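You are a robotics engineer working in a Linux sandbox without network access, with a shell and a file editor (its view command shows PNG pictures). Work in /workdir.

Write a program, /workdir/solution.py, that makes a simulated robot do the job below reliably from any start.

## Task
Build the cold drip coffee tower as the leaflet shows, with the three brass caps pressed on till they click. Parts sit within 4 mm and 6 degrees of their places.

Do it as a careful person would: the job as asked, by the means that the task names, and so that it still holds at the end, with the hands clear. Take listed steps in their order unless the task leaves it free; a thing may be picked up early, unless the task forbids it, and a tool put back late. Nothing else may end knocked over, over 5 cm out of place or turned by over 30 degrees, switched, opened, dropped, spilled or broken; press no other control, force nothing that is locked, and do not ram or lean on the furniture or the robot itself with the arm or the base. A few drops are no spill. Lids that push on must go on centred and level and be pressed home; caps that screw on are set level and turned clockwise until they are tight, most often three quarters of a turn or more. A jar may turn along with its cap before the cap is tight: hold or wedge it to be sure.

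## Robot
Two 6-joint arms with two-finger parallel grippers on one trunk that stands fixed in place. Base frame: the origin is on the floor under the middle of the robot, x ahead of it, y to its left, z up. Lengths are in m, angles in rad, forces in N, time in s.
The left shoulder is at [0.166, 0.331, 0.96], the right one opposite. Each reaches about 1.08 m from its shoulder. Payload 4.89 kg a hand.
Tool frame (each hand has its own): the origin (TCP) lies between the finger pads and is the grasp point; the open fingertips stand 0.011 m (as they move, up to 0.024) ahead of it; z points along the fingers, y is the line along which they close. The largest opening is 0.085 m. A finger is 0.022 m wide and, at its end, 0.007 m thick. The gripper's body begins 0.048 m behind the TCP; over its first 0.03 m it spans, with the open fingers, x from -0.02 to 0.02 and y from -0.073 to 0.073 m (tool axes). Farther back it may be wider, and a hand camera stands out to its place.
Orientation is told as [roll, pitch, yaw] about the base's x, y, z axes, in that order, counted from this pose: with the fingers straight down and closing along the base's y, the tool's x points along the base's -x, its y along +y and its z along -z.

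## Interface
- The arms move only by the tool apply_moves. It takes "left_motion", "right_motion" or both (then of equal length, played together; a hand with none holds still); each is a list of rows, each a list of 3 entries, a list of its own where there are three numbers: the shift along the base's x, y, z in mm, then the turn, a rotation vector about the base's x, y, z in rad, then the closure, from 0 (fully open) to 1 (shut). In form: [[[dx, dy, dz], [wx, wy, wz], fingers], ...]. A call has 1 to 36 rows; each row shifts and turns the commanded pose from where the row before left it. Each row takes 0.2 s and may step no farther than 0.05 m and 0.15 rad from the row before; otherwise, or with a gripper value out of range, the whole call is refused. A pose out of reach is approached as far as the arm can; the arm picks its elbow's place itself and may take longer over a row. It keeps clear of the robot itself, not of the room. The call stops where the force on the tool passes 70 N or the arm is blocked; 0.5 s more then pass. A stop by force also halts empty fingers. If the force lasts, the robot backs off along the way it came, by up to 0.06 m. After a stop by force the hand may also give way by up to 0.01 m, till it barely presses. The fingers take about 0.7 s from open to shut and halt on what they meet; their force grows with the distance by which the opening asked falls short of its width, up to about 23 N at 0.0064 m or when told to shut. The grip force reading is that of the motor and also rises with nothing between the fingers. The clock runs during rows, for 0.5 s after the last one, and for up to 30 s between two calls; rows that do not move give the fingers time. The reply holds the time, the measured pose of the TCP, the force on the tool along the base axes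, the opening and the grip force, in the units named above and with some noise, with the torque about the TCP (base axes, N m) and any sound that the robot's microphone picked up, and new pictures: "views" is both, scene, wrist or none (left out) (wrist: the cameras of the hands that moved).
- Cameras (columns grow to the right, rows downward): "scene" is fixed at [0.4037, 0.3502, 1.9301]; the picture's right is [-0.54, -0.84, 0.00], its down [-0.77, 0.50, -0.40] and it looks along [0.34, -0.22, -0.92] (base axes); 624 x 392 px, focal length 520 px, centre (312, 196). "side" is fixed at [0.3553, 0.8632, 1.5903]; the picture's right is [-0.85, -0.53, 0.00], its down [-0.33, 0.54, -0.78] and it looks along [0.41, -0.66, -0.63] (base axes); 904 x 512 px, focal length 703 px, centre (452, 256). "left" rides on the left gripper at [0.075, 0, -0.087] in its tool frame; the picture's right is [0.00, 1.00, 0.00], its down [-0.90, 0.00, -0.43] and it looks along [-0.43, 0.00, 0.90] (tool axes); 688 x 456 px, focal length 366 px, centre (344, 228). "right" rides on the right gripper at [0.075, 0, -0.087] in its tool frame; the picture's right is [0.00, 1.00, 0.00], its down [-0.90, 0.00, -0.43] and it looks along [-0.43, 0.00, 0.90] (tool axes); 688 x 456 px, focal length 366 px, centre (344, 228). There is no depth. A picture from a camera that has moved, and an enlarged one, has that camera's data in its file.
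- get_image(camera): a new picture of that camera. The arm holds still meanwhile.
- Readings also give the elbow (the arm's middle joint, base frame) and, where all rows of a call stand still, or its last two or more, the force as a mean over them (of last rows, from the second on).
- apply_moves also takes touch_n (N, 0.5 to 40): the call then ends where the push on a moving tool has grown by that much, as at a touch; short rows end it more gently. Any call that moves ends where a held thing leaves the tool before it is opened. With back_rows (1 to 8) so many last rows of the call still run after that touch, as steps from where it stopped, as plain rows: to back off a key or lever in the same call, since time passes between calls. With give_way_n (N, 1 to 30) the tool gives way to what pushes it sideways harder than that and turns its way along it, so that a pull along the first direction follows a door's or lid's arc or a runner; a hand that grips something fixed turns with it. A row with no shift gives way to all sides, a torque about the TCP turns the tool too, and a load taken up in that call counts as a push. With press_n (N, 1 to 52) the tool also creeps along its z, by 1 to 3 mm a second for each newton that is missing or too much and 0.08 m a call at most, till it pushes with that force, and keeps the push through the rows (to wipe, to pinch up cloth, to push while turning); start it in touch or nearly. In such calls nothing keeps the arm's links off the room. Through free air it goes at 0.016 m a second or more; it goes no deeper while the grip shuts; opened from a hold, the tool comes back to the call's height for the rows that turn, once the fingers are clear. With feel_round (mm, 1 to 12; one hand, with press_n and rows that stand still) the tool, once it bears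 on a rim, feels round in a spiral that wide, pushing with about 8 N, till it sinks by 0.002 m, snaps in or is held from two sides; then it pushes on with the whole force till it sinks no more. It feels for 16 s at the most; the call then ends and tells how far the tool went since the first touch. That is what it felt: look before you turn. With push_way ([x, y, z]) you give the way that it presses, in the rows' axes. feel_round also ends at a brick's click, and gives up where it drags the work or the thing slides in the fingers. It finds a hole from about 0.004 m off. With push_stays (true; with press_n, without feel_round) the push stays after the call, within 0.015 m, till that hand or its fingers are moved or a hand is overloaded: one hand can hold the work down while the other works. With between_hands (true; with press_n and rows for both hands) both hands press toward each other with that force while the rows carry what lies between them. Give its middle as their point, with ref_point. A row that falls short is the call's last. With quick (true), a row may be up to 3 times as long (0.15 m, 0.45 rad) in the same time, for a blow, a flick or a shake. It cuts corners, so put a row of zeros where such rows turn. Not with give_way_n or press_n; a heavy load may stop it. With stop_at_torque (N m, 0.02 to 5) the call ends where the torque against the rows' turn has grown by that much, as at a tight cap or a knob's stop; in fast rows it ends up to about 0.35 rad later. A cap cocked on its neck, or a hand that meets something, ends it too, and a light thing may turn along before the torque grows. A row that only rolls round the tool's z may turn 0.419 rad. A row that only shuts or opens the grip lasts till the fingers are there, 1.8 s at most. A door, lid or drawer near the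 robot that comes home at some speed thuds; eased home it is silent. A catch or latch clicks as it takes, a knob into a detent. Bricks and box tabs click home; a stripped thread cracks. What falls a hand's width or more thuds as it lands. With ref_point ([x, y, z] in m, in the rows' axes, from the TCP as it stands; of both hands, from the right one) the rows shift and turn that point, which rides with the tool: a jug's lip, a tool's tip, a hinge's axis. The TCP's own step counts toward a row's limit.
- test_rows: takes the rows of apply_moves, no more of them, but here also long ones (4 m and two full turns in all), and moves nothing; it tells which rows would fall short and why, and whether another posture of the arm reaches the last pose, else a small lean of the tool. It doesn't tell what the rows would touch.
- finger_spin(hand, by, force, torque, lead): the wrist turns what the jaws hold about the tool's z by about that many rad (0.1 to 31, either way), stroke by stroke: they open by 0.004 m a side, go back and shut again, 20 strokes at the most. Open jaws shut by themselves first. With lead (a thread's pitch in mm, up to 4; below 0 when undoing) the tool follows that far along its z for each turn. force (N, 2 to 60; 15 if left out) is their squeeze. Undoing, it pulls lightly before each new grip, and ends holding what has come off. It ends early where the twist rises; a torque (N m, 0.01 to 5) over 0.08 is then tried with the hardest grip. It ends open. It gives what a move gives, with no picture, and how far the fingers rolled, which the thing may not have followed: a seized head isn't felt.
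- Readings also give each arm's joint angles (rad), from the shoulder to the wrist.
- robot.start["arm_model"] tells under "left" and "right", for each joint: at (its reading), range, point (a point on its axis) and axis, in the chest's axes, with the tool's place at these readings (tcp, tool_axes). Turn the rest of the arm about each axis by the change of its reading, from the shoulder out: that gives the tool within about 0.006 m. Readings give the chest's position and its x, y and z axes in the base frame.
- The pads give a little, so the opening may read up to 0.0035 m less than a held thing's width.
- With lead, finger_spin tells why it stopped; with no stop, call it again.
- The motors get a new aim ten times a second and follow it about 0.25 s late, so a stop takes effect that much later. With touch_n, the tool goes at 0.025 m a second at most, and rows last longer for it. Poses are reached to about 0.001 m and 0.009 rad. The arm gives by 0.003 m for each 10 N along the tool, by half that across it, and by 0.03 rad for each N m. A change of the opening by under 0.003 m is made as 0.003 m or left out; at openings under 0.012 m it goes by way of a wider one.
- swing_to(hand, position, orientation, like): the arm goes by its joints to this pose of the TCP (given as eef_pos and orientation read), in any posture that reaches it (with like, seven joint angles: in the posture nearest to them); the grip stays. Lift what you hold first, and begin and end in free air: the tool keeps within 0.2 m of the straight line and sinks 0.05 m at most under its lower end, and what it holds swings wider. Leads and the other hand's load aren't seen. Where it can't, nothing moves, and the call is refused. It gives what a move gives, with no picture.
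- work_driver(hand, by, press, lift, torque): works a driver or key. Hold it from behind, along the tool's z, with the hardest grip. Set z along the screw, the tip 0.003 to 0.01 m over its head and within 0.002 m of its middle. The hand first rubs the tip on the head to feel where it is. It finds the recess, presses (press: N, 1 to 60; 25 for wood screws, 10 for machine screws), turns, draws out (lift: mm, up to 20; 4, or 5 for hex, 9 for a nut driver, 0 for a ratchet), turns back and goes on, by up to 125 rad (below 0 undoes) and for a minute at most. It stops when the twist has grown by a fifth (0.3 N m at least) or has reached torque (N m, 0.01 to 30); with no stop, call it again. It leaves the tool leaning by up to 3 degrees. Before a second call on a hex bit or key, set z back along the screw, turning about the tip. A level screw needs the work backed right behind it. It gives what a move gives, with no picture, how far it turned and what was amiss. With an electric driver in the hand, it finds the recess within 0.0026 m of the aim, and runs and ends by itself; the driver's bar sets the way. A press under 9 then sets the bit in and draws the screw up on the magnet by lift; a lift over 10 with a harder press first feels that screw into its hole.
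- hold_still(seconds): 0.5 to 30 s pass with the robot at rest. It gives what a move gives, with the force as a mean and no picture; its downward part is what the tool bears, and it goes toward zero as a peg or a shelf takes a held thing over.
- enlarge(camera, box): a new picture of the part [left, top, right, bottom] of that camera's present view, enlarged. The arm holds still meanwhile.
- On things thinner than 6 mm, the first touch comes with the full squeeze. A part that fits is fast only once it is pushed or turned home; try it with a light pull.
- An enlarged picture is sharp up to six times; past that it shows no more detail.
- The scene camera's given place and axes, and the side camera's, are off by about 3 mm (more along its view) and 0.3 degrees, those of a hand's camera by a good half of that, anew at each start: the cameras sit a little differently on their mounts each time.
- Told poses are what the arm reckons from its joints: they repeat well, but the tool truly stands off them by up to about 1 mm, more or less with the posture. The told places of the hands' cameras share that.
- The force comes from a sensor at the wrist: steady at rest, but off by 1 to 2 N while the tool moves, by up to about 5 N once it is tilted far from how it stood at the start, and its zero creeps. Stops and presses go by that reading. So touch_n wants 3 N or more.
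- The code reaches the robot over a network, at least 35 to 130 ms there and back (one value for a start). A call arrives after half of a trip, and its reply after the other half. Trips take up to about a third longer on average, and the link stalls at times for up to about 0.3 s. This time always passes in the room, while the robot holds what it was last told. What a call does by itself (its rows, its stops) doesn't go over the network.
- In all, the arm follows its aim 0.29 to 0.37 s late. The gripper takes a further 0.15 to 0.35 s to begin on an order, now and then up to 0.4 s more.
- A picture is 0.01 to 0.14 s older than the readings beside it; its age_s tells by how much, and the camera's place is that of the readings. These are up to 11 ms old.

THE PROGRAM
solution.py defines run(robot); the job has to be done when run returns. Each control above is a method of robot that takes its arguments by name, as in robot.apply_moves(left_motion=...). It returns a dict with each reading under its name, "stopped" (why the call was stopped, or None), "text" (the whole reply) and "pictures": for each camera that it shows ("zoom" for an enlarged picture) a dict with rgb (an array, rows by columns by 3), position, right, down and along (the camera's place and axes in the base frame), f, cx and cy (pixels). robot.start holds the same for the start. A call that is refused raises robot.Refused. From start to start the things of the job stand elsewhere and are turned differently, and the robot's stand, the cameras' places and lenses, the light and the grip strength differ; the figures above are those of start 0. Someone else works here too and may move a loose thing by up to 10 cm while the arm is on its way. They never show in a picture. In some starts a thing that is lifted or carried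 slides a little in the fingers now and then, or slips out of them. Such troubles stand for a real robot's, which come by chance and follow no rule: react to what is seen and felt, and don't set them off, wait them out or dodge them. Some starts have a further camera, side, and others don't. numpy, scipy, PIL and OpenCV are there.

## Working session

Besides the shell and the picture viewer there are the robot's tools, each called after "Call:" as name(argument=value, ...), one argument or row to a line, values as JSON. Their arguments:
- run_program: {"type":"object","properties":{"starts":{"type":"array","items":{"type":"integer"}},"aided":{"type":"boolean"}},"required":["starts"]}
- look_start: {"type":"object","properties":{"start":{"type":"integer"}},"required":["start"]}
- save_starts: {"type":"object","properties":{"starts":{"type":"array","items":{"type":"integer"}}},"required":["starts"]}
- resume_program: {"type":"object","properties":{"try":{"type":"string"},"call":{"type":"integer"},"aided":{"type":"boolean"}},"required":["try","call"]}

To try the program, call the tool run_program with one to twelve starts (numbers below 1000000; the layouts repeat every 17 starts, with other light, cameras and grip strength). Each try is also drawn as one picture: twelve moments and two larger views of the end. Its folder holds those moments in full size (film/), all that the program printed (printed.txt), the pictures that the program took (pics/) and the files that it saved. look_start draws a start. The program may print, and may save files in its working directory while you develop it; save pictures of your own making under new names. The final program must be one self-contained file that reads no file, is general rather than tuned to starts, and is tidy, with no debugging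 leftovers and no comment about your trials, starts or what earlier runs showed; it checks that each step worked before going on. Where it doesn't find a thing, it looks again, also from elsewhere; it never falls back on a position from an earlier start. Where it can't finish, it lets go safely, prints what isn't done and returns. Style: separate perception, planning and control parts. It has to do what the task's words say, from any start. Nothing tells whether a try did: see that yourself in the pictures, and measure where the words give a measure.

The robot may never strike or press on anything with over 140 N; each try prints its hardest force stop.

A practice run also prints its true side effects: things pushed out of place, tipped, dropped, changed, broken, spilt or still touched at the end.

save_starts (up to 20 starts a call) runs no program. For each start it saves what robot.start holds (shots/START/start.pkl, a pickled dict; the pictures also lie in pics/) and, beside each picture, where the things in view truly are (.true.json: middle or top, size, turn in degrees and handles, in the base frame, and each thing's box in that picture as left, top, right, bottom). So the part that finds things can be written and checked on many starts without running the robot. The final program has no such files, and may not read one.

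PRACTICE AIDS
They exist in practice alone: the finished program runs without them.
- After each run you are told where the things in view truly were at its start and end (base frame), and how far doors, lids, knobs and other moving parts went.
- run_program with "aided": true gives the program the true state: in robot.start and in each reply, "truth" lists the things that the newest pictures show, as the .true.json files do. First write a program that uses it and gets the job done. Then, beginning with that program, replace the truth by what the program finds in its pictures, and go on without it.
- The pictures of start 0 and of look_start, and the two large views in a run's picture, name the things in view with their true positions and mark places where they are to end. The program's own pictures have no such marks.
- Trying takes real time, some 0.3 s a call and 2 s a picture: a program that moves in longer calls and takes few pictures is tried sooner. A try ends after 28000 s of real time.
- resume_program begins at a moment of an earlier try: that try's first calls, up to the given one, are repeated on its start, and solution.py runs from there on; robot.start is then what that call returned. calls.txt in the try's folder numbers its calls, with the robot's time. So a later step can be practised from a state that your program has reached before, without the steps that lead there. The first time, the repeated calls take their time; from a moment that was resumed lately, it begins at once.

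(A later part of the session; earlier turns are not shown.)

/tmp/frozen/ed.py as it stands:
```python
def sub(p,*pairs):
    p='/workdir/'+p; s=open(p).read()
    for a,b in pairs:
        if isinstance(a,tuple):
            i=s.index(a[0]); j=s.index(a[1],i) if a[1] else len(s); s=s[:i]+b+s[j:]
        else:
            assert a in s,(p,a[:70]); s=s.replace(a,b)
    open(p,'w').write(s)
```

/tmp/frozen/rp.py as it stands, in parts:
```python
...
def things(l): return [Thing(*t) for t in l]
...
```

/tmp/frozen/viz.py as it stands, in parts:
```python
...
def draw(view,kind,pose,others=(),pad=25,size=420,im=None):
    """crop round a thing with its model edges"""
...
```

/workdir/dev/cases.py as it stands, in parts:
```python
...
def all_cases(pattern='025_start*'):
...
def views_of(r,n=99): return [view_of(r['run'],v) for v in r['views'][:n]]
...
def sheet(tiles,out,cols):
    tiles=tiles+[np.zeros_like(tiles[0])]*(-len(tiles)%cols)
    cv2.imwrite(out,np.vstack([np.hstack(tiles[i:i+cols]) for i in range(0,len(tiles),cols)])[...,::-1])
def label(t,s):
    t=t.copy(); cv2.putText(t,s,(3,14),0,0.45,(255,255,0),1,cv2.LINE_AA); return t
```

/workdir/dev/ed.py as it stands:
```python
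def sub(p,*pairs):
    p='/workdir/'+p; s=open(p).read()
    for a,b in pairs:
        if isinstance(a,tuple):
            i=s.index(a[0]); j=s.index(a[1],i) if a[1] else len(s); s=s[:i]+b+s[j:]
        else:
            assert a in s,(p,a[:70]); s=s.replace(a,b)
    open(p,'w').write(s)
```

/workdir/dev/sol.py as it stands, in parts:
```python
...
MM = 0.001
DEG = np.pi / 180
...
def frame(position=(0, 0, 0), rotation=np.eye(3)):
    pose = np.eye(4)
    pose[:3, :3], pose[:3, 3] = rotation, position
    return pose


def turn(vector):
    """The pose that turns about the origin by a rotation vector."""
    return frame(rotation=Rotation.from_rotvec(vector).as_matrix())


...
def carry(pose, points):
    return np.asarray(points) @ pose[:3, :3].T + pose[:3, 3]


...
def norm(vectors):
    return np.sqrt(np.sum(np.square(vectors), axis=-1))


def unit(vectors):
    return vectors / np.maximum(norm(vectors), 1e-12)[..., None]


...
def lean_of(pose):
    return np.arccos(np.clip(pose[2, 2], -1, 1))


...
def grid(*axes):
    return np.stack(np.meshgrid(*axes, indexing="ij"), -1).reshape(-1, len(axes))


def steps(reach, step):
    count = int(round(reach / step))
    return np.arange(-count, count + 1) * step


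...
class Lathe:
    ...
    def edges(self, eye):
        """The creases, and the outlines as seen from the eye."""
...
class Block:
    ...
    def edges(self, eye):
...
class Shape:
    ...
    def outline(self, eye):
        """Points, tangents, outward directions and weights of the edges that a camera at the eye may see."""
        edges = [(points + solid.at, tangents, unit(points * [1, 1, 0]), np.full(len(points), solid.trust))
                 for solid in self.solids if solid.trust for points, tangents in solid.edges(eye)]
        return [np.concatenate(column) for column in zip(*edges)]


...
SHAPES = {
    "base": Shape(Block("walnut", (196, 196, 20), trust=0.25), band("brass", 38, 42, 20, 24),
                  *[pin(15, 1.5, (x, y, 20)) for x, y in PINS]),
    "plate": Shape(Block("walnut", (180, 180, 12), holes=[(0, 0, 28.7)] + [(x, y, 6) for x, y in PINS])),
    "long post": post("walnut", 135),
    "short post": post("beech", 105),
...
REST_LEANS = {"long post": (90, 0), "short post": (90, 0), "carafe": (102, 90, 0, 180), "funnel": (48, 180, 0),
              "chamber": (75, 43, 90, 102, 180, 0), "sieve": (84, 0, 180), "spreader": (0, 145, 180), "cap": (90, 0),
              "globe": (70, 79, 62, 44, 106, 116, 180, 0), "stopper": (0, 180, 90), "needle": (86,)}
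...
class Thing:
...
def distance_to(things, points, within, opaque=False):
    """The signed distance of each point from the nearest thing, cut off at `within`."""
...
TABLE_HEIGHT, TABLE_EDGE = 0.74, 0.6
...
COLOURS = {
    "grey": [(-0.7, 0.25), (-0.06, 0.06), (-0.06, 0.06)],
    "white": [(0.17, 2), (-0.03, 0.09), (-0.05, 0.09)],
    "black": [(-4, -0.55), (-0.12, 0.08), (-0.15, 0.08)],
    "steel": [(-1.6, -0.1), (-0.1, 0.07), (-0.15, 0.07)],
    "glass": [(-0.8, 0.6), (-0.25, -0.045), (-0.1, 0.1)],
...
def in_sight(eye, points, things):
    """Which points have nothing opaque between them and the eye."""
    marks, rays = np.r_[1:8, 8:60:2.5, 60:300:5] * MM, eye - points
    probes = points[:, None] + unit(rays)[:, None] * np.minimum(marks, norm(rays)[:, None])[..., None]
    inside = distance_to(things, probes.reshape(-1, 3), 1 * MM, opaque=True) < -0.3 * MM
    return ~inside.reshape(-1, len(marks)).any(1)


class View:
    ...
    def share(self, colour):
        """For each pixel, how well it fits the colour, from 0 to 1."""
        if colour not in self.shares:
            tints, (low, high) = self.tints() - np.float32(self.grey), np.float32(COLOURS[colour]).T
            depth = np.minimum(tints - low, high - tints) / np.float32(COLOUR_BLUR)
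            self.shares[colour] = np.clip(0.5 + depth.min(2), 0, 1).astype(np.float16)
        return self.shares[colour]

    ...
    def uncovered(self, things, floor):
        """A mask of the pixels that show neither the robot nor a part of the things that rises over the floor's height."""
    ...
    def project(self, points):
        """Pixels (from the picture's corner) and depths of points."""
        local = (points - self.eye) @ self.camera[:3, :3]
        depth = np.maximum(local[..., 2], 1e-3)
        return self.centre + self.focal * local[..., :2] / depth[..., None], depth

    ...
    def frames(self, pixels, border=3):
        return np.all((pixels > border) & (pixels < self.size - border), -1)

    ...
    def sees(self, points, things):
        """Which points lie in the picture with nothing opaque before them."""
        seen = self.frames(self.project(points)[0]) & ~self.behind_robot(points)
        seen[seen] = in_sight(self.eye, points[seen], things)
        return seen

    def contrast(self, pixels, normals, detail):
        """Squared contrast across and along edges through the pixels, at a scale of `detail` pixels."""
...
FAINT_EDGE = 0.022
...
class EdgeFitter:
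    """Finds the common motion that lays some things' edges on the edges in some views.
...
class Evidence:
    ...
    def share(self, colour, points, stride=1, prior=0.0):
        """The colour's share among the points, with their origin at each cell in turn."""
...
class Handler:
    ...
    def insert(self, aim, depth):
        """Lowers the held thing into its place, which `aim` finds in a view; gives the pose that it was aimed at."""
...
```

View /tmp/o.png

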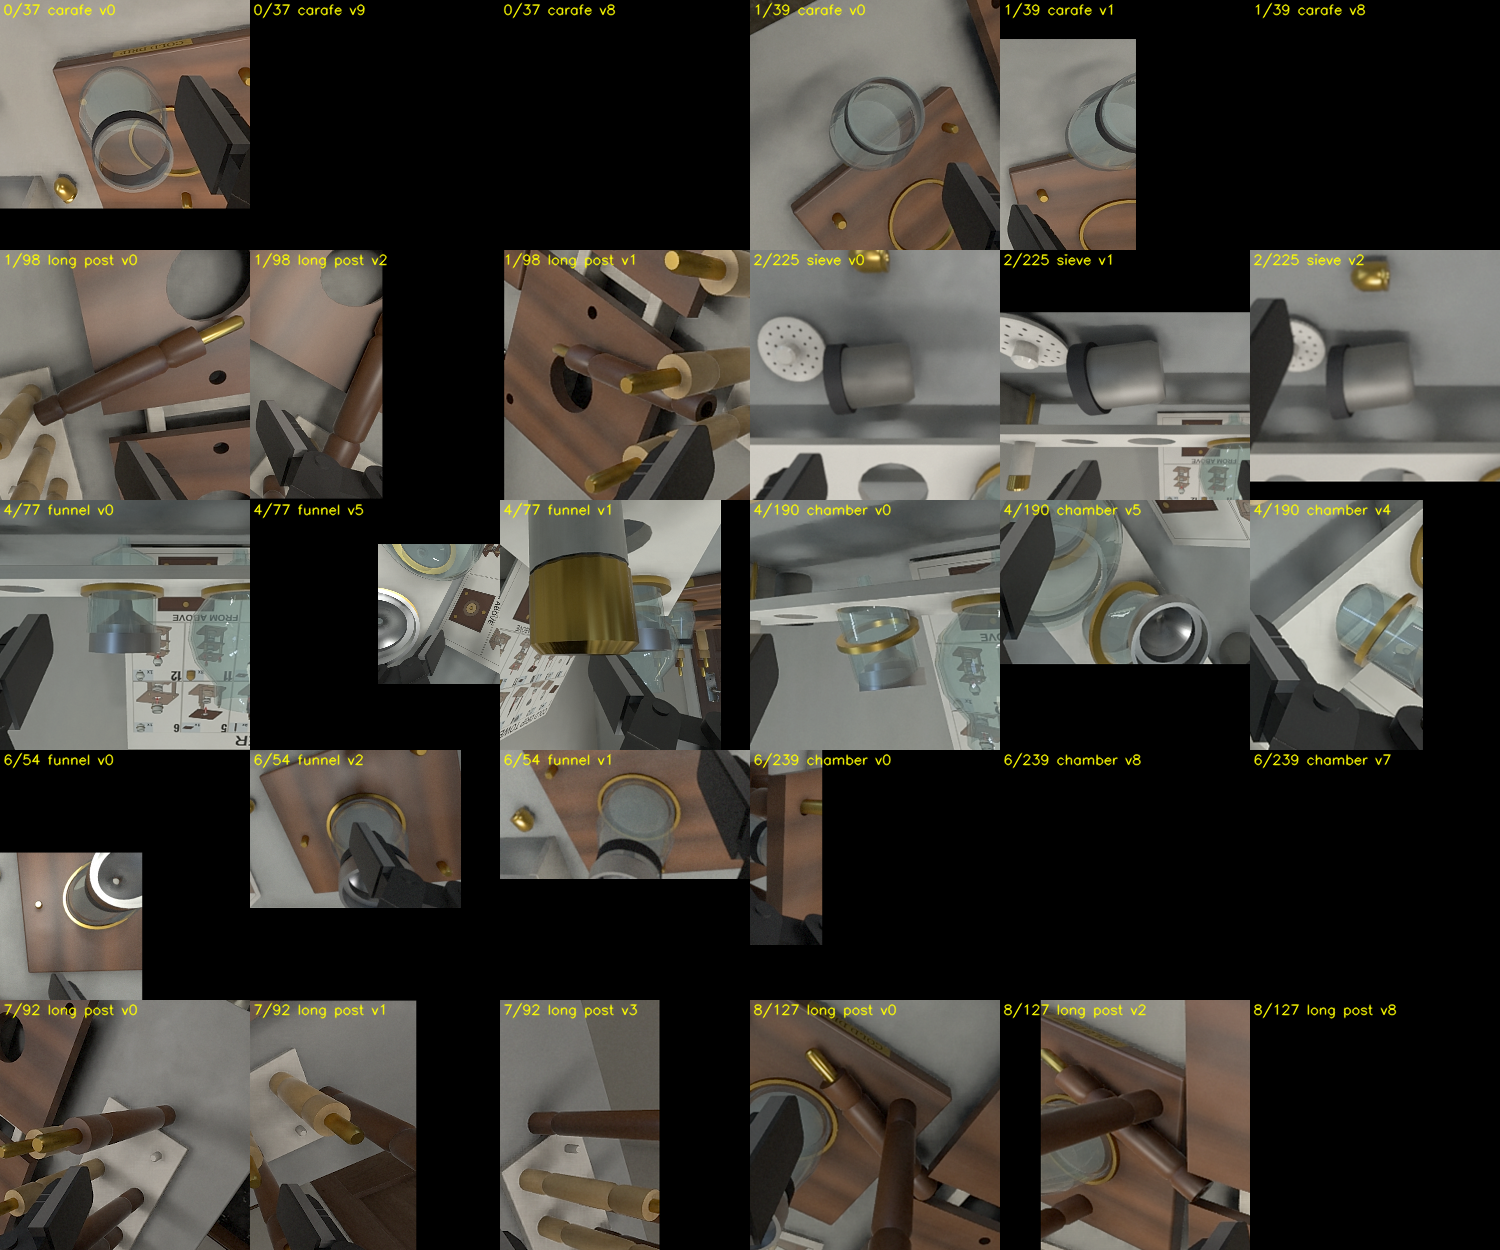

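```bash
cd /workdir
cd dev && cat > hunt.py <<'E'
from sol import *

def ray_lengths(origins, ways, things, opaque=False):
    """How far each ray goes till it meets a thing or the table's plane."""
    ends = np.minimum((origins[:, 2] - TABLE_HEIGHT) / np.maximum(-ways[:, 2], 1e-3), 0.9)
    lengths, going = np.zeros(len(ways)), np.arange(len(ways))
    while len(going):
        room = distance_to(things, origins[going] + lengths[going, None] * ways[going], 40 * MM, opaque)
        going, room = going[room > 0.4 * MM], room[room > 0.4 * MM]
        lengths[going] += np.maximum(room, 1.2 * MM)
        going = going[lengths[going] < ends[going]]
    return np.minimum(lengths, ends)


class Terrain:
    CORNER, CELL, CELLS = np.array([0.48, -0.78]), 3 * MM, (260, 520)
    CEILINGS = TABLE_HEIGHT + np.array([0.05, 0.5])

    def __init__(self, things):
        self.things = things
        cells = self.CORNER + self.CELL * (grid(*map(np.arange, self.CELLS)) + 0.5)
        origins = np.vstack([np.c_[cells, np.full(len(cells), ceiling)] for ceiling in self.CEILINGS])
        tops = origins[:, 2] - ray_lengths(origins, np.tile(-Z, (len(origins), 1)), things)
        tops = tops.reshape(-1, *self.CELLS).astype(np.float32)
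        self.tops = np.concatenate([tops, ndimage.minimum_filter(tops, (1, 3, 3))])

    def under(self, layers, points):
        cells = np.clip(((points[..., :2] - np.float32(self.CORNER)) / np.float32(self.CELL)).astype(int), 0, np.subtract(self.CELLS, 1))
        return self.tops[layers, cells[..., 0], cells[..., 1]]


def tensor(view):
    view.contrast(np.zeros((1,1,2)),np.zeros((1,2)),1)
    return view.gradients[1]

BINS=8
PAR=dict(base=(0.0,0.0),colour=0.5,n0=600000,spreads=(5,2,1))

@cache
def pattern(kind, elevation, count):
    """Edge points, their tangents and weights, and coloured points, seen from this elevation, about the middle"""
    shape, thing = SHAPES[kind], [Thing(kind, np.eye(4))]
    eye = shape.middle + 0.28 * carry(turn(Y * elevation * DEG), Z)
    points, tangents, _, weights = shape.outline(eye)
    weights = weights * in_sight(eye, points, thing)
    def spaced(weights,count): 
        return np.searchsorted(np.cumsum(weights), (np.arange(count) + 0.5) / count * weights.sum())
    kept = spaced(weights, count)
    spots, planes = [], []
    for solid in shape.solids:
        skin = solid.skin(); seen = in_sight(eye, skin, thing)
        if seen.any():
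            spots.append(skin[spaced(seen*1., count // 4)]); planes += [BINS + list(COLOURS).index(solid.colour)] * (count // 4)
    return (np.float32(np.vstack([points[kept]] + spots) - shape.middle), np.float32(tangents[kept]), np.array(planes), weights.sum())


def hull_mask(view, things, colour):
    mask = np.zeros(view.rgb.shape[:2], np.uint8)
    for thing in things:
        for solid in thing.shape.solids:
            if solid.colour == colour:
                pixels, depth = view.project(carry(thing.pose, solid.hull))
                if depth.min() > 20 * MM:
                    hull = cv2.convexHull(pixels.astype(np.int32))
                    cv2.fillConvexPoly(mask, hull, 1); cv2.polylines(mask, [hull], True, 1, 6)
    return mask


class Clues:
    def __init__(self, view, known):
        self.view = view
        w, h = view.size
        pixels = grid(np.arange(2, h, 4), np.arange(2, w, 4))[:, ::-1]
        rays = np.c_[(pixels - view.centre) / view.focal, np.ones(len(pixels))]
        depth = ray_lengths(np.tile(view.eye, (len(rays), 1)), unit(rays) @ view.camera[:3, :3].T, known, True) / norm(rays)
        free = view.uncovered([], 0)
        depth = cv2.resize(np.float32(depth).reshape(-1, (w + 1) // 4), (w // 2, h // 2), interpolation=cv2.INTER_NEAREST)
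        self.depth = cv2.dilate(depth,np.ones((3,3))) * free[::2, ::2] + np.float32(6 * MM)
        self.depth[[0, -1]] = self.depth[:, [0, -1]] = 0
        xx, xy, yy = cv2.split(tensor(view))
        explained = np.zeros((BINS, h, w), np.uint8)
        for _, points, directions, _ in EdgeFitter(known, [view]).edges(np.eye(4)):
            ends = np.stack([view.project(points + side * 5 * MM * directions[:, 0])[0] for side in (-1, 1)], 1)
            runs = ends[:, 1] - ends[:, 0]
            bins = (np.arctan2(runs[:, 1], runs[:, 0]) / np.pi + 0.5) * BINS
            for k in range(BINS):
                cv2.polylines(explained[k], list(np.int32(ends[np.abs((bins - k + BINS / 2) % BINS - BINS / 2) < 1.3])), False, 1, 5)
        planes = []
        for k in range(BINS):
            c, s = np.float32([np.cos(k * np.pi / BINS), np.sin(k * np.pi / BINS)])
            across = xx * c * c + 2 * xy * c * s + yy * s * s
            planes.append(np.maximum(4 * across - 3 * (xx + yy), 0) / (xx + yy + np.float32(2 * FAINT_EDGE) ** 2) * (1 - explained[k]) * free)
        planes += [np.float32(view.share(colour)) * (1 - hull_mask(view, known, colour)) * free for colour in COLOURS]
        self.planes = {}
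        for spread in PAR['spreads']:
            out = []
            for k,plane in enumerate(planes):
                r = spread if k < BINS else spread // 2
                plane = cv2.GaussianBlur(cv2.dilate(plane, cv2.getStructuringElement(cv2.MORPH_ELLIPSE, (2 * r + 1,) * 2)), (0, 0), 0.5 * spread)
                plane = cv2.resize(plane, (w // 2, h // 2), interpolation=cv2.INTER_AREA)
                out.append(plane - cv2.blur(plane, (25, 25) if k<BINS else (91,91)) - PAR['base'][k>=BINS])
            self.planes[spread] = np.array(out, np.float32)

    def scores(self, kind, middles, axes, spread, count):
        """axes: n x 3 x 3"""
        view, scores = self.view, np.zeros(len(middles), np.float32)
        rotation = np.float32(view.camera[:3, :3])
        centres, axes = (middles - np.float32(view.eye)) @ rotation, axes @ rotation
        pixels, depth = view.project(middles)
        framed = view.frames(pixels, -10) & (depth > SHAPES[kind].radius + 0.03)
        toward = -unit(centres)
        elevations = np.round(np.arccos(np.clip(np.sum(toward * axes, 1), -1, 1)) / (6 * DEG)).astype(int) * 6
        across = unit(np.cross(axes, toward))
        turns = np.stack([np.cross(across, axes), across, axes], -1).astype(np.float32)
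        h, w = self.depth.shape
        for elevation in np.unique(elevations[framed]):
            points, tangents, colours, weight = pattern(kind, elevation, count)
            rows = np.flatnonzero(framed & (elevations == elevation))
            for rows in np.array_split(rows, len(rows) * count // 100000 + 1):
                turn_ = turns[rows].transpose(1, 0, 2)
                x, y, z = turn_ @ points.T + centres[rows].T[..., None]
                tx, ty, tz = turn_ @ tangents.T
                x, y = x / z, y / z
                bins = cv2.phase(tx - x[:, :count] * tz, ty - y[:, :count] * tz) * np.float32(BINS / np.pi) + np.float32(BINS / 2 + 0.5)
                cells = (np.clip(y * np.float32(view.focal / 2) + np.float32(view.centre[1] / 2), 0, h - 1).astype(np.int32) * w
                         + np.clip(x * np.float32(view.focal / 2) + np.float32(view.centre[0] / 2), 0, w - 1).astype(np.int32))
                seen = self.depth.take(cells) > z
                cells[:, :count] += bins.astype(np.int32) % BINS * (h * w)
                cells[:, count:] += (colours * h * w).astype(np.int32)
                values = self.planes[spread].take(cells) * seen
                scores[rows] = values[:, :count].mean(1) * (weight / (weight + 30)) + PAR['colour'] * values[:, count:].mean(1)
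        return scores


def axis_turns(axes):
    across = unit(np.cross(axes, np.float32([0.6, 0.8, 0.01])))
    return np.stack([np.cross(across, axes), across, axes], -1).astype(np.float32)


def thinned(points, count):
    kept = [int(np.argmax(norm(points)))]; far = norm(points - points[kept[0]])
    while len(kept) < min(count,len(points)):
        kept.append(int(far.argmax())); far = np.minimum(far, norm(points - points[kept[-1]]))
    return points[kept]


def scatter(kind, terrain, view, count, chance):
    shape = SHAPES[kind]
    places = chance.uniform((TABLE_EDGE, -0.66), (1.15, 0.66), (4*count, 2))
    layers = chance.integers(0, 4, len(places))
    tops = terrain.under(layers, places)
    points = np.c_[places, tops + 15 * MM]
    kept = np.flatnonzero(view.frames(view.project(points)[0], -10) & (norm(points - view.eye) < 0.5))[:count]
    places, layers, count = places[kept], layers[kept], len(kept)
    leans = np.where(chance.random(count) < 0.5, chance.choice(REST_LEANS[kind], count) * DEG, np.arccos(chance.uniform(-0.6, 1, count)))
    yaws = chance.uniform(0, 2 * np.pi, count)
    axes = np.float32(np.c_[np.sin(leans) * np.cos(yaws), np.sin(leans) * np.sin(yaws), np.cos(leans)])
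    middles = np.float32(np.c_[places, np.zeros(count)])
    skin = np.float32(thinned(shape.skin - shape.middle, 40))
    for rows in np.array_split(np.arange(count), count // 4000 + 1):
        points = skin @ axis_turns(axes[rows]).transpose(0, 2, 1) + middles[rows, None]
        middles[rows, 2] = (terrain.under(layers[rows, None], points) - points[..., 2]).max(1)
    return middles, axes


def implausibility(kind, middles, axes, things):
    shape = SHAPES[kind]
    points = (shape.skin - shape.middle) @ axis_turns(axes).transpose(0, 2, 1) + middles[:, None]
    gap = np.minimum(distance_to(things, points.reshape(-1, 3), 20 * MM).reshape(len(middles), -1), points[..., 2] - TABLE_HEIGHT).min(1)
    return np.maximum(np.abs(gap - 0.5 * MM) - 2.5 * MM, 0)


def distinct(kind, middles, axes, scores, count, apart):
    keys = np.c_[middles, axes * 0.6 * SHAPES[kind].radius]
    order, kept = np.argsort(-scores)[:60 * count], []
    while len(order) and len(kept) < count:
        kept.append(order[0]); order = order[norm(keys[order] - keys[order[0]]) > apart]
    return kept


def hunt(kind, terrain, clues, pool=None, verbose=None):
    chance, radius = np.random.default_rng(len(clues)), SHAPES[kind].radius
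    def rate(middles, axes, spread, count):
        return sum(each.scores(kind, middles, axes, spread, count) for each in clues)
    s0,s1,s2=PAR['spreads']
    middles, axes = scatter(kind, terrain, clues[-1].view, PAR['n0'], chance)
    scores = clues[-1].scores(kind, middles, axes, s0, 24)
    best = np.argsort(-scores)[:20000]; middles, axes = middles[best], axes[best]
    if pool is not None: middles, axes = np.vstack([middles, pool[0]]), np.vstack([axes, pool[1]])
    scores = rate(middles, axes, s0, 64)
    for count, spread, sizes in ((300, s0, (4, 3)), (100, s1, (3, 2, 1.5)), (25, s2, (2, 1.5, 1, 0.7, 0.5))):
        kept = distinct(kind, middles, axes, scores, count, 8 * MM)
        middles, axes = middles[kept], axes[kept]
        for size in sizes:
            tries = 12000 // count
            steps_ = chance.normal(0, size * MM, (2, len(middles), tries, 3)).astype(np.float32) * chance.uniform(0.3,1,(len(middles), tries,1)).astype(np.float32); steps_[:, :, 0] = 0
            sight = unit(middles - np.float32(clues[-1].view.eye))[:, None]
            steps_[0] += 2 * sight * np.sum(steps_[0] * sight, -1, keepdims=True)
            m, a = middles[:, None] + steps_[0], unit(axes[:, None] + steps_[1] / np.float32(0.6 * radius))
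            s = rate(m.reshape(-1, 3), a.reshape(-1, 3), spread, 64 if spread>s2 else 128).reshape(-1, tries)
            rows = np.arange(len(m))[:, None]; top = np.argsort(-s, 1)[:, :5]; top[:,-1]=0
            m, a, s = m[rows, top], a[rows, top], s[rows, top]
            s = s - 20 * implausibility(kind, m.reshape(-1, 3), a.reshape(-1, 3), terrain.things).reshape(s.shape)
            k = s.argmax(1); rows = rows[:, 0]
            middles, axes, scores = m[rows, k], a[rows, k], s[rows, k]
        if verbose: verbose(middles, axes, scores)
    kept = distinct(kind, middles, axes, scores, 25, 8 * MM)
    return middles[kept], axes[kept], scores[kept]

def pose_of(kind, middle, axis):
    return frame(middle, np.float64(axis_turns(axis[None])[0])) @ frame(-SHAPES[kind].middle)
E
cat > /tmp/c3.py <<'E'
import sys,time; sys.path.insert(0,'/workdir/dev')
from cases import *
from hunt import *
np.set_printoptions(precision=0,suppress=True)
C={r['id']:r for r in all_cases()}; tiles=[]
for i in sys.argv[1:] or C:
    r=C[i]; kind=r['kind']
    if kind in('plate','base'): continue
    V=views_of(r); known=things(r['things'])
    if r['true']: c=np.array(r['true']['centre']); tilt=r['true']['tilt']
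    elif r['found']: th=Thing(*r['found'][0]); c=th.middle; tilt=round(lean_of(th.pose)/DEG)
    else: continue
    pts=c+grid(*[steps(.02,.02)]*3)*[1,1,.3]
    k=next((k for k,v in enumerate(V) if v.sees(pts,known).mean()>.5),None)
    if k is None: print(i,kind,'unseen'); continue
    t0=time.time(); T=Terrain(known); t1=time.time(); cl=Clues(V[k],known); t2=time.time()
    m,a,s=hunt(kind,T,[cl]); t3=time.time()
    ray=unit(c-V[k].eye); e=m-c; lat=norm(np.cross(e,ray))/MM; lean=np.arccos(np.clip(a[:,2],-1,1))/DEG
    good=(lat<4)&(np.abs(lean-tilt)<12); g=np.flatnonzero(good); far=np.flatnonzero(norm(e)>.04)
    print(i,kind,'v%d'%k,'rank',g[0] if len(g) else '-','top %.2f lat %.0f dep %.0f lean %.0f/%d'%(s[0],lat[0],e[0]@ray/MM,lean[0],tilt),'good %.2f'%(s[g[0]] if len(g) else 0),'false %.2f'%(s[far[0]] if len(far) else 0),'t %.1f %.1f %.1f'%(t1-t0,t2-t1,t3-t2),flush=True)
    if not len(g) or g[0]>0 or sys.argv[1:]: tiles.append(label(draw(V[k],kind,pose_of(kind,m[0],a[0]),known,size=250),f'{i} {kind}'))
if tiles: sheet(tiles,'/tmp/o.png',6)
E
OMP_NUM_THREADS=1 python /tmp/c3.py 0/37 1/39 1/98 2/225 4/77 4/190 7/92 8/127 9/54 9/166 12/82 9/397
```

```text
0/37 carafe v0 rank 1 top 0.56 lat 16 dep 6 lean 39/15 good 0.53 false 0.37 t 0.6 0.5 3.8
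1/39 carafe v0 rank 2 top 0.68 lat 10 dep 2 lean 28/25 good 0.61 false 0.00 t 0.6 0.5 3.1
1/98 long post v0 rank 0 top 0.72 lat 0 dep 2 lean 90/90 good 0.72 false 0.65 t 0.6 0.5 3.1
2/225 sieve v0 rank 0 top 0.50 lat 1 dep 2 lean 85/85 good 0.50 false 0.38 t 0.5 0.5 3.4
4/77 funnel v0 rank 0 top 0.58 lat 1 dep 1 lean 4/0 good 0.58 false 0.53 t 0.6 0.6 3.9
4/190 chamber v0 rank - top 0.52 lat 13 dep 82 lean 19/26 good 0.00 false 0.52 t 0.5 0.6 3.9
7/92 long post v0 rank 2 top 0.78 lat 8 dep 7 lean 10/0 good 0.74 false 0.52 t 0.6 0.5 3.0
8/127 long post v0 rank 0 top 0.41 lat 2 dep 4 lean 92/90 good 0.41 false 0.37 t 0.5 0.5 3.6
9/54 funnel v0 rank - top 0.55 lat 23 dep 203 lean 3/9 good 0.00 false 0.55 t 0.7 0.6 3.2
9/166 chamber v1 rank 0 top 0.38 lat 1 dep 2 lean 59/60 good 0.38 false 0.00 t 0.5 0.5 3.3
12/82 funnel v0 rank 9 top 0.55 lat 250 dep -18 lean 120/48 good 0.45 false 0.55 t 0.6 0.6 3.3
9/397 globe v0 rank 10 top 0.48 lat 22 dep 94 lean 65/68 good 0.36 false 0.48 t 0.5 0.5 4.1
```

View /tmp/o.png

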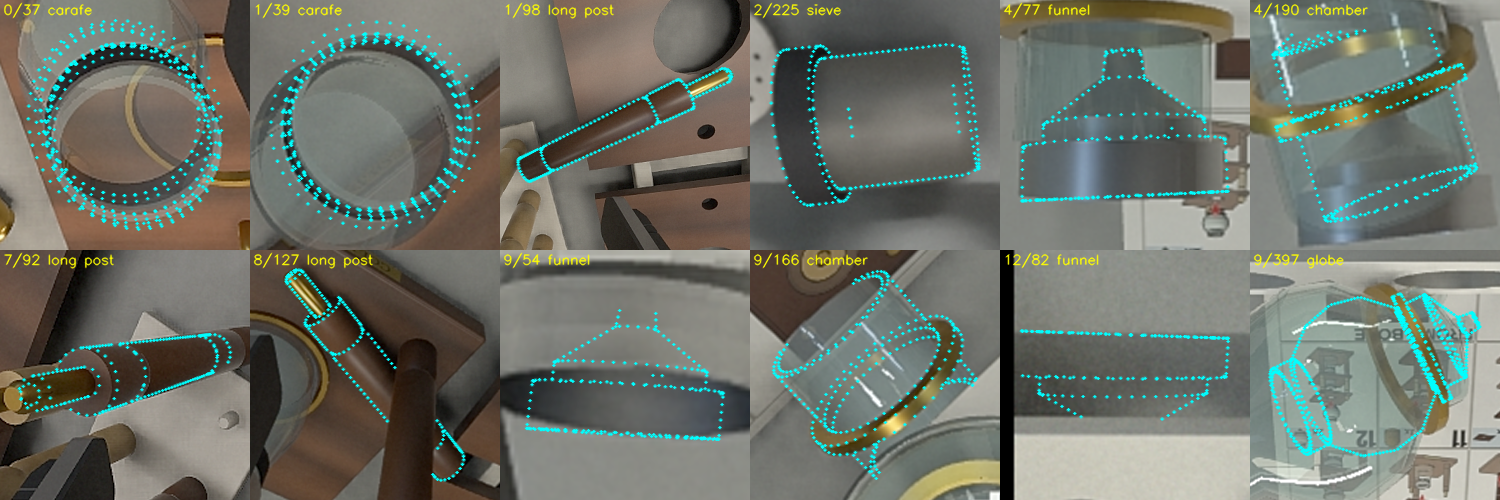

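```bash
cd /workdir/dev && python - <<'E'
from ed import sub
sub('dev/hunt.py',
("""    weights = weights * in_sight(eye, points, thing)
""","""    weights = weights * in_sight(eye, points, thing)
    way = unit(shape.middle - eye); ways = unit(points - eye)
    flat = 0.28 * ways / (ways @ way)[:, None]
    runs = unit(np.cross(ways, tangents))
    alike = np.exp(-(norm(flat[:, None] - flat) / (PAR['dup'] * MM)) ** 2) * (runs @ runs.T) ** 8
    weights = weights ** 2 / (alike @ weights + 1e-9)
"""),
("""values[:, :count].mean(1) * (weight / (weight + 30)) + PAR['colour'] * values[:, count:].mean(1)""",
"""(values[:, :count].mean(1) + PAR['colour'] * values[:, count:].mean(1)) * (weight / pattern(kind, 48, 24)[3]) ** PAR['pw'] * np.minimum(0.28 / depth[rows],1.3) ** PAR['pd']"""),
("PAR=dict(","PAR=dict(dup=2.5,pw=0.7,pd=0.5,"))
E
cat > /tmp/c4.py <<'E'
import sys,time; sys.path.insert(0,'/workdir/dev')
from cases import *
import hunt as H
from hunt import *
np.set_printoptions(precision=0,suppress=True)
exec(sys.argv[1])
C={r['id']:r for r in all_cases()}; tiles=[]; ranks=[]; line=[]
for i in sys.argv[2:] or C:
    r=C[i]; kind=r['kind']
    if kind in('plate','base') or i in('13/421','12/493','9/402'): continue
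    V=views_of(r); known=things(r['things'])
    if r['true']: c=np.array(r['true']['centre']); tilt=r['true']['tilt']
    elif r['found']: th=Thing(*r['found'][0]); c=th.middle; tilt=round(lean_of(th.pose)/DEG)
    else: continue
    pts=c+grid(*[steps(.02,.02)]*3)*[1,1,.3]
    k=next((k for k,v in enumerate(V) if v.sees(pts,known).mean()>.5),None)
    if k is None: continue
    T=Terrain(known); cl=Clues(V[k],known)
    m,a,s=hunt(kind,T,[cl])
    ray=unit(c-V[k].eye); e=m-c; lat=norm(np.cross(e,ray))/MM; lean=np.arccos(np.clip(a[:,2],-1,1))/DEG
    good=(lat<4)&(np.abs(lean-tilt)<12); g=np.flatnonzero(good); far=np.flatnonzero(norm(e)>.04)
    ranks.append(g[0] if len(g) else 99)
    line.append((kind,s[g[0]] if len(g) else 0,s[far[0]] if len(far) else 0))
    if ranks[-1]:
        print(i,kind,'v%d'%k,'rank',g[0] if len(g) else '-','top %.2f lat %.0f dep %.0f lean %.0f/%d'%(s[0],lat[0],e[0]@ray/MM,lean[0],tilt),'good %.2f false %.2f'%line[-1][1:],flush=True)
        tiles.append(label(draw(V[k],kind,pose_of(kind,m[0],a[0]),known,size=250),f'{i} {kind}'))
ranks=np.array(ranks); print(sys.argv[1],'first',(ranks==0).sum(),'listed',(ranks<99).sum(),'of',len(ranks))
for kind in sorted({l[0] for l in line}): print(' ',kind,' '.join('%.0f/%.0f'%(100*l[1],100*l[2]) for l in line if l[0]==kind))
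if tiles: sheet(tiles,OUT if 'OUT' in globals() else '/tmp/o.png',6)
E
(OMP_NUM_THREADS=1 python /tmp/c4.py "pass" > /tmp/a.out &  OMP_NUM_THREADS=1 python /tmp/c4.py "PAR.update(pw=1,base=(0.05,0.1));OUT='/tmp/o2.png'" > /tmp/b.out; wait); cat /tmp/a.out /tmp/b.out
```

```text
2/452 globe v3 rank - top 0.23 lat 97 dep -207 lean 180/68 good 0.00 false 0.23
4/190 chamber v0 rank 4 top 0.38 lat 12 dep 72 lean 18/26 good 0.36 false 0.38
4/421 cap v0 rank 2 top 1.30 lat 0 dep -6 lean 170/90 good 1.17 false 0.57
6/54 funnel v1 rank - top 0.48 lat 225 dep -14 lean 76/0 good 0.00 false 0.48
6/85 cap v0 rank 3 top 1.23 lat 1 dep -4 lean 170/90 good 1.12 false 0.82
6/389 cap v0 rank 2 top 1.26 lat 1 dep -1 lean 154/90 good 1.13 false 0.58
6/470 globe v0 rank 2 top 0.29 lat 12 dep 24 lean 64/0 good 0.28 false 0.27
9/54 funnel v0 rank 1 top 0.34 lat 190 dep -107 lean 85/9 good 0.33 false 0.34
9/357 cap v0 rank 3 top 1.25 lat 4 dep -3 lean 132/90 good 1.20 false 0.55
15/721 short post v0 rank - top 0.50 lat 4 dep -37 lean 102/90 good 0.00 false 0.39
15/848 cap v0 rank 3 top 1.14 lat 2 dep 1 lean 129/0 good 0.95 false 0.00
16/415 cap v0 rank 1 top 1.25 lat 4 dep -5 lean 163/90 good 1.22 false 0.43
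pass first 48 listed 57 of 60
  cap 93/33 117/57 112/82 113/58 120/55 135/38 95/0 122/43
  carafe 67/0 69/0 76/0 77/44 78/0 75/0 65/44 54/0
  chamber 66/0 36/38 51/0 42/32 29/24 64/0
  funnel 49/38 0/48 58/36 33/34 49/45 46/34
  globe 0/23 25/21 28/27 45/41 23/18 27/21
  long post 83/43 91/53 88/56 82/50 43/39 78/47 72/39
  needle 90/0
  short post 82/0 93/0 97/54 100/51 108/0 47/44 87/0 84/0 0/39 96/52
  sieve 50/29 66/16 101/0
  spreader 98/0 98/0
  stopper 98/0 103/0 91/0
2/452 globe v3 rank - top 0.17 lat 101 dep -186 lean 179/68 good 0.00 false 0.17
4/421 cap v0 rank 3 top 1.33 lat 5 dep 1 lean 131/90 good 1.12 false 0.50
6/54 funnel v1 rank - top 0.41 lat 225 dep -13 lean 77/0 good 0.00 false 0.41
6/85 cap v0 rank 4 top 1.28 lat 1 dep -1 lean 171/90 good 1.09 false 0.76
6/389 cap v0 rank 10 top 1.27 lat 2 dep -1 lean 150/90 good 0.82 false 0.49
6/470 globe v0 rank 1 top 0.18 lat 26 dep 39 lean 104/0 good 0.18 false 0.18
9/357 cap v0 rank 3 top 1.30 lat 1 dep 1 lean 126/90 good 1.15 false 0.47
13/403 globe v0 rank 12 top 0.08 lat 178 dep 164 lean 86/68 good 0.06 false 0.08
15/848 cap v0 rank 4 top 1.16 lat 3 dep -0 lean 165/0 good 0.84 false 0.00
16/415 cap v0 rank 1 top 1.27 lat 5 dep -3 lean 162/90 good 1.23 false 0.29
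PAR.update(pw=1,base=(0.05,0.1));OUT='/tmp/o2.png' first 50 listed 58 of 60
  cap 93/20 112/50 109/76 82/49 115/47 138/29 84/0 123/29
  carafe 57/27 57/0 64/0 64/31 68/0 64/0 55/30 43/0
  chamber 54/0 30/29 38/0 32/0 22/11 53/0
  funnel 35/29 0/41 44/29 24/23 37/35 34/27
  globe 0/17 19/14 18/18 34/33 6/8 18/12
  long post 74/26 81/31 75/45 69/38 36/28 63/36 63/27
  needle 82/60
  short post 75/0 82/41 85/44 87/40 96/47 42/34 77/32 73/34 50/27 86/42
  sieve 39/21 54/6 88/0
  spreader 89/0 88/0
  stopper 86/0 93/0 81/0
```

View /tmp/o.png

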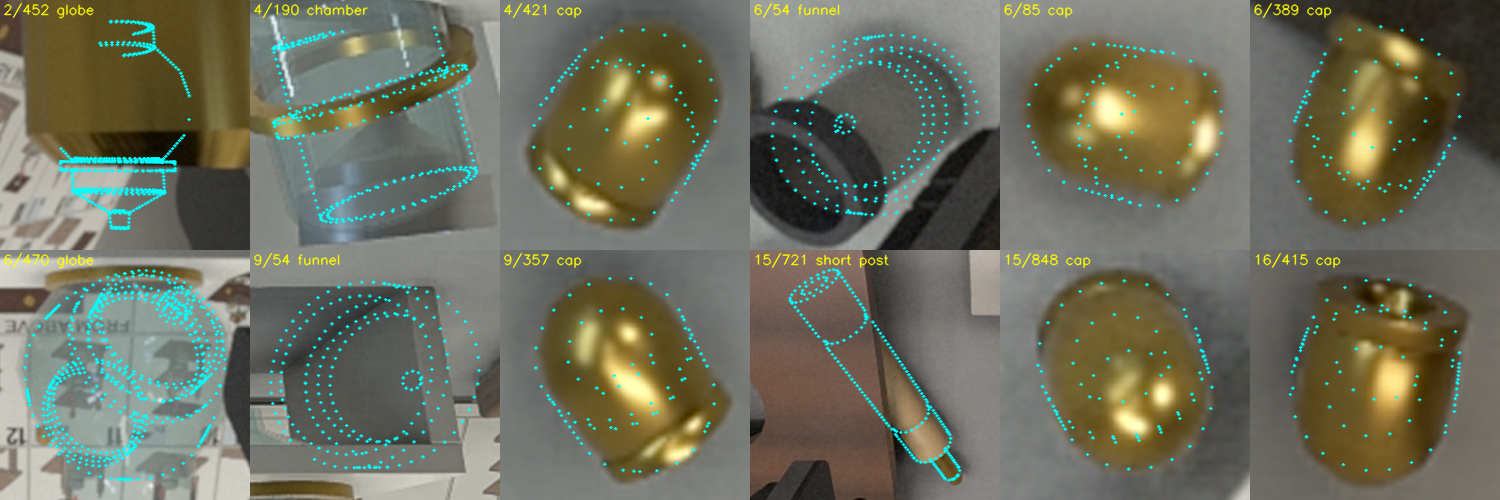

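```bash
cd /workdir/dev && python - <<'E'
from ed import sub
sub('dev/hunt.py',
("np.float32(2 * FAINT_EDGE) ** 2","np.float32(PAR['faint'] * FAINT_EDGE) ** 2"),
("plane - cv2.blur(plane, (25, 25) if k<BINS else (91,91)) - PAR","plane - (cv2.blur(plane, (PAR['box'],)*2) if k<BINS else plane.mean()) - PAR"),
("""        return sum(each.scores(kind, middles, axes, spread, count) for each in clues)
""","""        off = np.abs(np.arccos(np.clip(axes[:, 2:], -1, 1)) - np.float32(LEANS[kind]) * np.float32(DEG)).min(1)
        return sum(each.scores(kind, middles, axes, spread, count) for each in clues) * (1 - PAR['prior'] * np.minimum(off / (6 * DEG), 1))
"""),
("""            m, a = middles[:, None] + steps_[0], unit(axes[:, None] + steps_[1] / np.float32(0.6 * radius))
""","""            m, a = middles[:, None] + steps_[0], unit(axes[:, None] + steps_[1] / np.float32(0.6 * radius))
            a[:, ::2, :2] = unit(a[:, ::2, :2]) * norm(axes[:, None, None, :2]); a[:, ::2, 2] = axes[:, None, 2]
"""),
("chance.choice(REST_LEANS[kind], count)","chance.choice(LEANS[kind], count)"),
("PAR=dict(dup=2.5,pw=0.7,pd=0.5,base=(0.0,0.0)","""LEANS={"long post": (90, 0), "short post": (90, 0), "carafe": (102, 90, 0, 180), "funnel": (48, 180, 0),
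              "chamber": (75, 102, 60, 180, 0), "sieve": (85, 0, 180), "spreader": (0, 145, 180), "cap": (90, 0),
              "globe": (68, 80, 110, 180, 0), "stopper": (0, 180, 90), "needle": (86,0)}
PAR=dict(prior=0.15,box=25,faint=2,dup=2.5,pw=0.85,pd=0.5,base=(0.03,0.1)"""))
E
H="2/452 4/190 4/421 6/54 6/85 6/389 6/470 9/54 9/357 13/403 15/848 16/415 9/397 4/463 15/947 16/456 9/166 6/215 13/152 6/239 4/77 8/55 12/82 15/55 2/225 12/240 8/127 4/231"
export OMP_NUM_THREADS=1
run(){ python /tmp/c4.py "$1" $H | grep -v rank; }
(run "pass"; run "PAR.update(faint=1.2)"; run "PAR.update(faint=0.8)") > /tmp/a.out & (run "PAR.update(faint=1.2,box=15)"; run "PAR.update(faint=1.2,colour=1)"; run "PAR.update(faint=1.2,spreads=(4,2,0.6))" ) > /tmp/b.out 2>&1; wait; cat /tmp/a.out /tmp/b.out
```

```text
pass first 17 listed 23 of 26
  cap 110/35 109/58 105/42 115/46 81/0 116/0
  chamber 29/28 36/23 44/0 13/21
  funnel 0/40 0/32 36/35 45/41 52/37 31/32
  globe 0/19 25/26 25/14 46/42 21/19 24/12
  long post 37/29
  short post 101/50
  sieve 53/25 61/0
PAR.update(faint=1.2) first 19 listed 23 of 26
  cap 113/0 109/75 105/43 115/0 82/0 117/0
  chamber 32/29 39/0 47/0 30/22
  funnel 0/45 0/32 39/37 48/43 54/39 34/33
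  globe 0/20 28/29 33/17 49/44 24/19 30/10
  long post 38/30
  short post 101/50
  sieve 57/26 62/0
PAR.update(faint=0.8) first 19 listed 23 of 26
  cap 111/45 107/77 101/41 116/0 82/0 118/0
  chamber 33/29 39/24 49/0 32/24
  funnel 0/46 0/34 40/37 50/46 55/42 35/34
  globe 0/19 27/30 38/15 51/45 25/18 32/11
  long post 37/28
  short post 98/49
  sieve 58/20 60/0
PAR.update(faint=1.2,box=15) first 18 listed 23 of 26
  cap 100/39 99/66 95/42 105/0 74/0 104/0
  chamber 28/24 34/0 41/0 26/20
  funnel 0/42 0/30 36/36 46/41 49/38 33/34
  globe 0/19 26/26 30/14 43/38 21/15 24/0
  long post 33/27
  short post 93/45
  sieve 56/17 57/0
PAR.update(faint=1.2,colour=1) first 13 listed 18 of 26
  cap 169/0 157/0 152/78 167/0 113/0 165/0
  chamber 36/44 49/34 68/0 0/38
  funnel 0/79 0/60 0/73 0/81 75/72 0/66
  globe 0/21 0/44 47/32 69/72 33/23 43/0
  long post 58/50
  short post 150/0
  sieve 77/0 79/0
Traceback (most recent call last):
  File "/tmp/c4.py", line 18, in <module>
    T=Terrain(known); cl=Clues(V[k],known)
                         ~~~~~^^^^^^^^^^^^
  File "/workdir/dev/hunt.py", line 107, in __init__
    plane = cv2.GaussianBlur(cv2.dilate(plane, cv2.getStructuringElement(cv2.MORPH_ELLIPSE, (2 * r + 1,) * 2)), (0, 0), 0.5 * spread)
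                                               ~~~~~~~~~~~~~~~~~~~~~~~~~^^^^^^^^^^^^^^^^^^^^^^^^^^^^^^^^^^^^^
TypeError: Can't parse 'ksize'. Sequence item with index 0 has a wrong type
```

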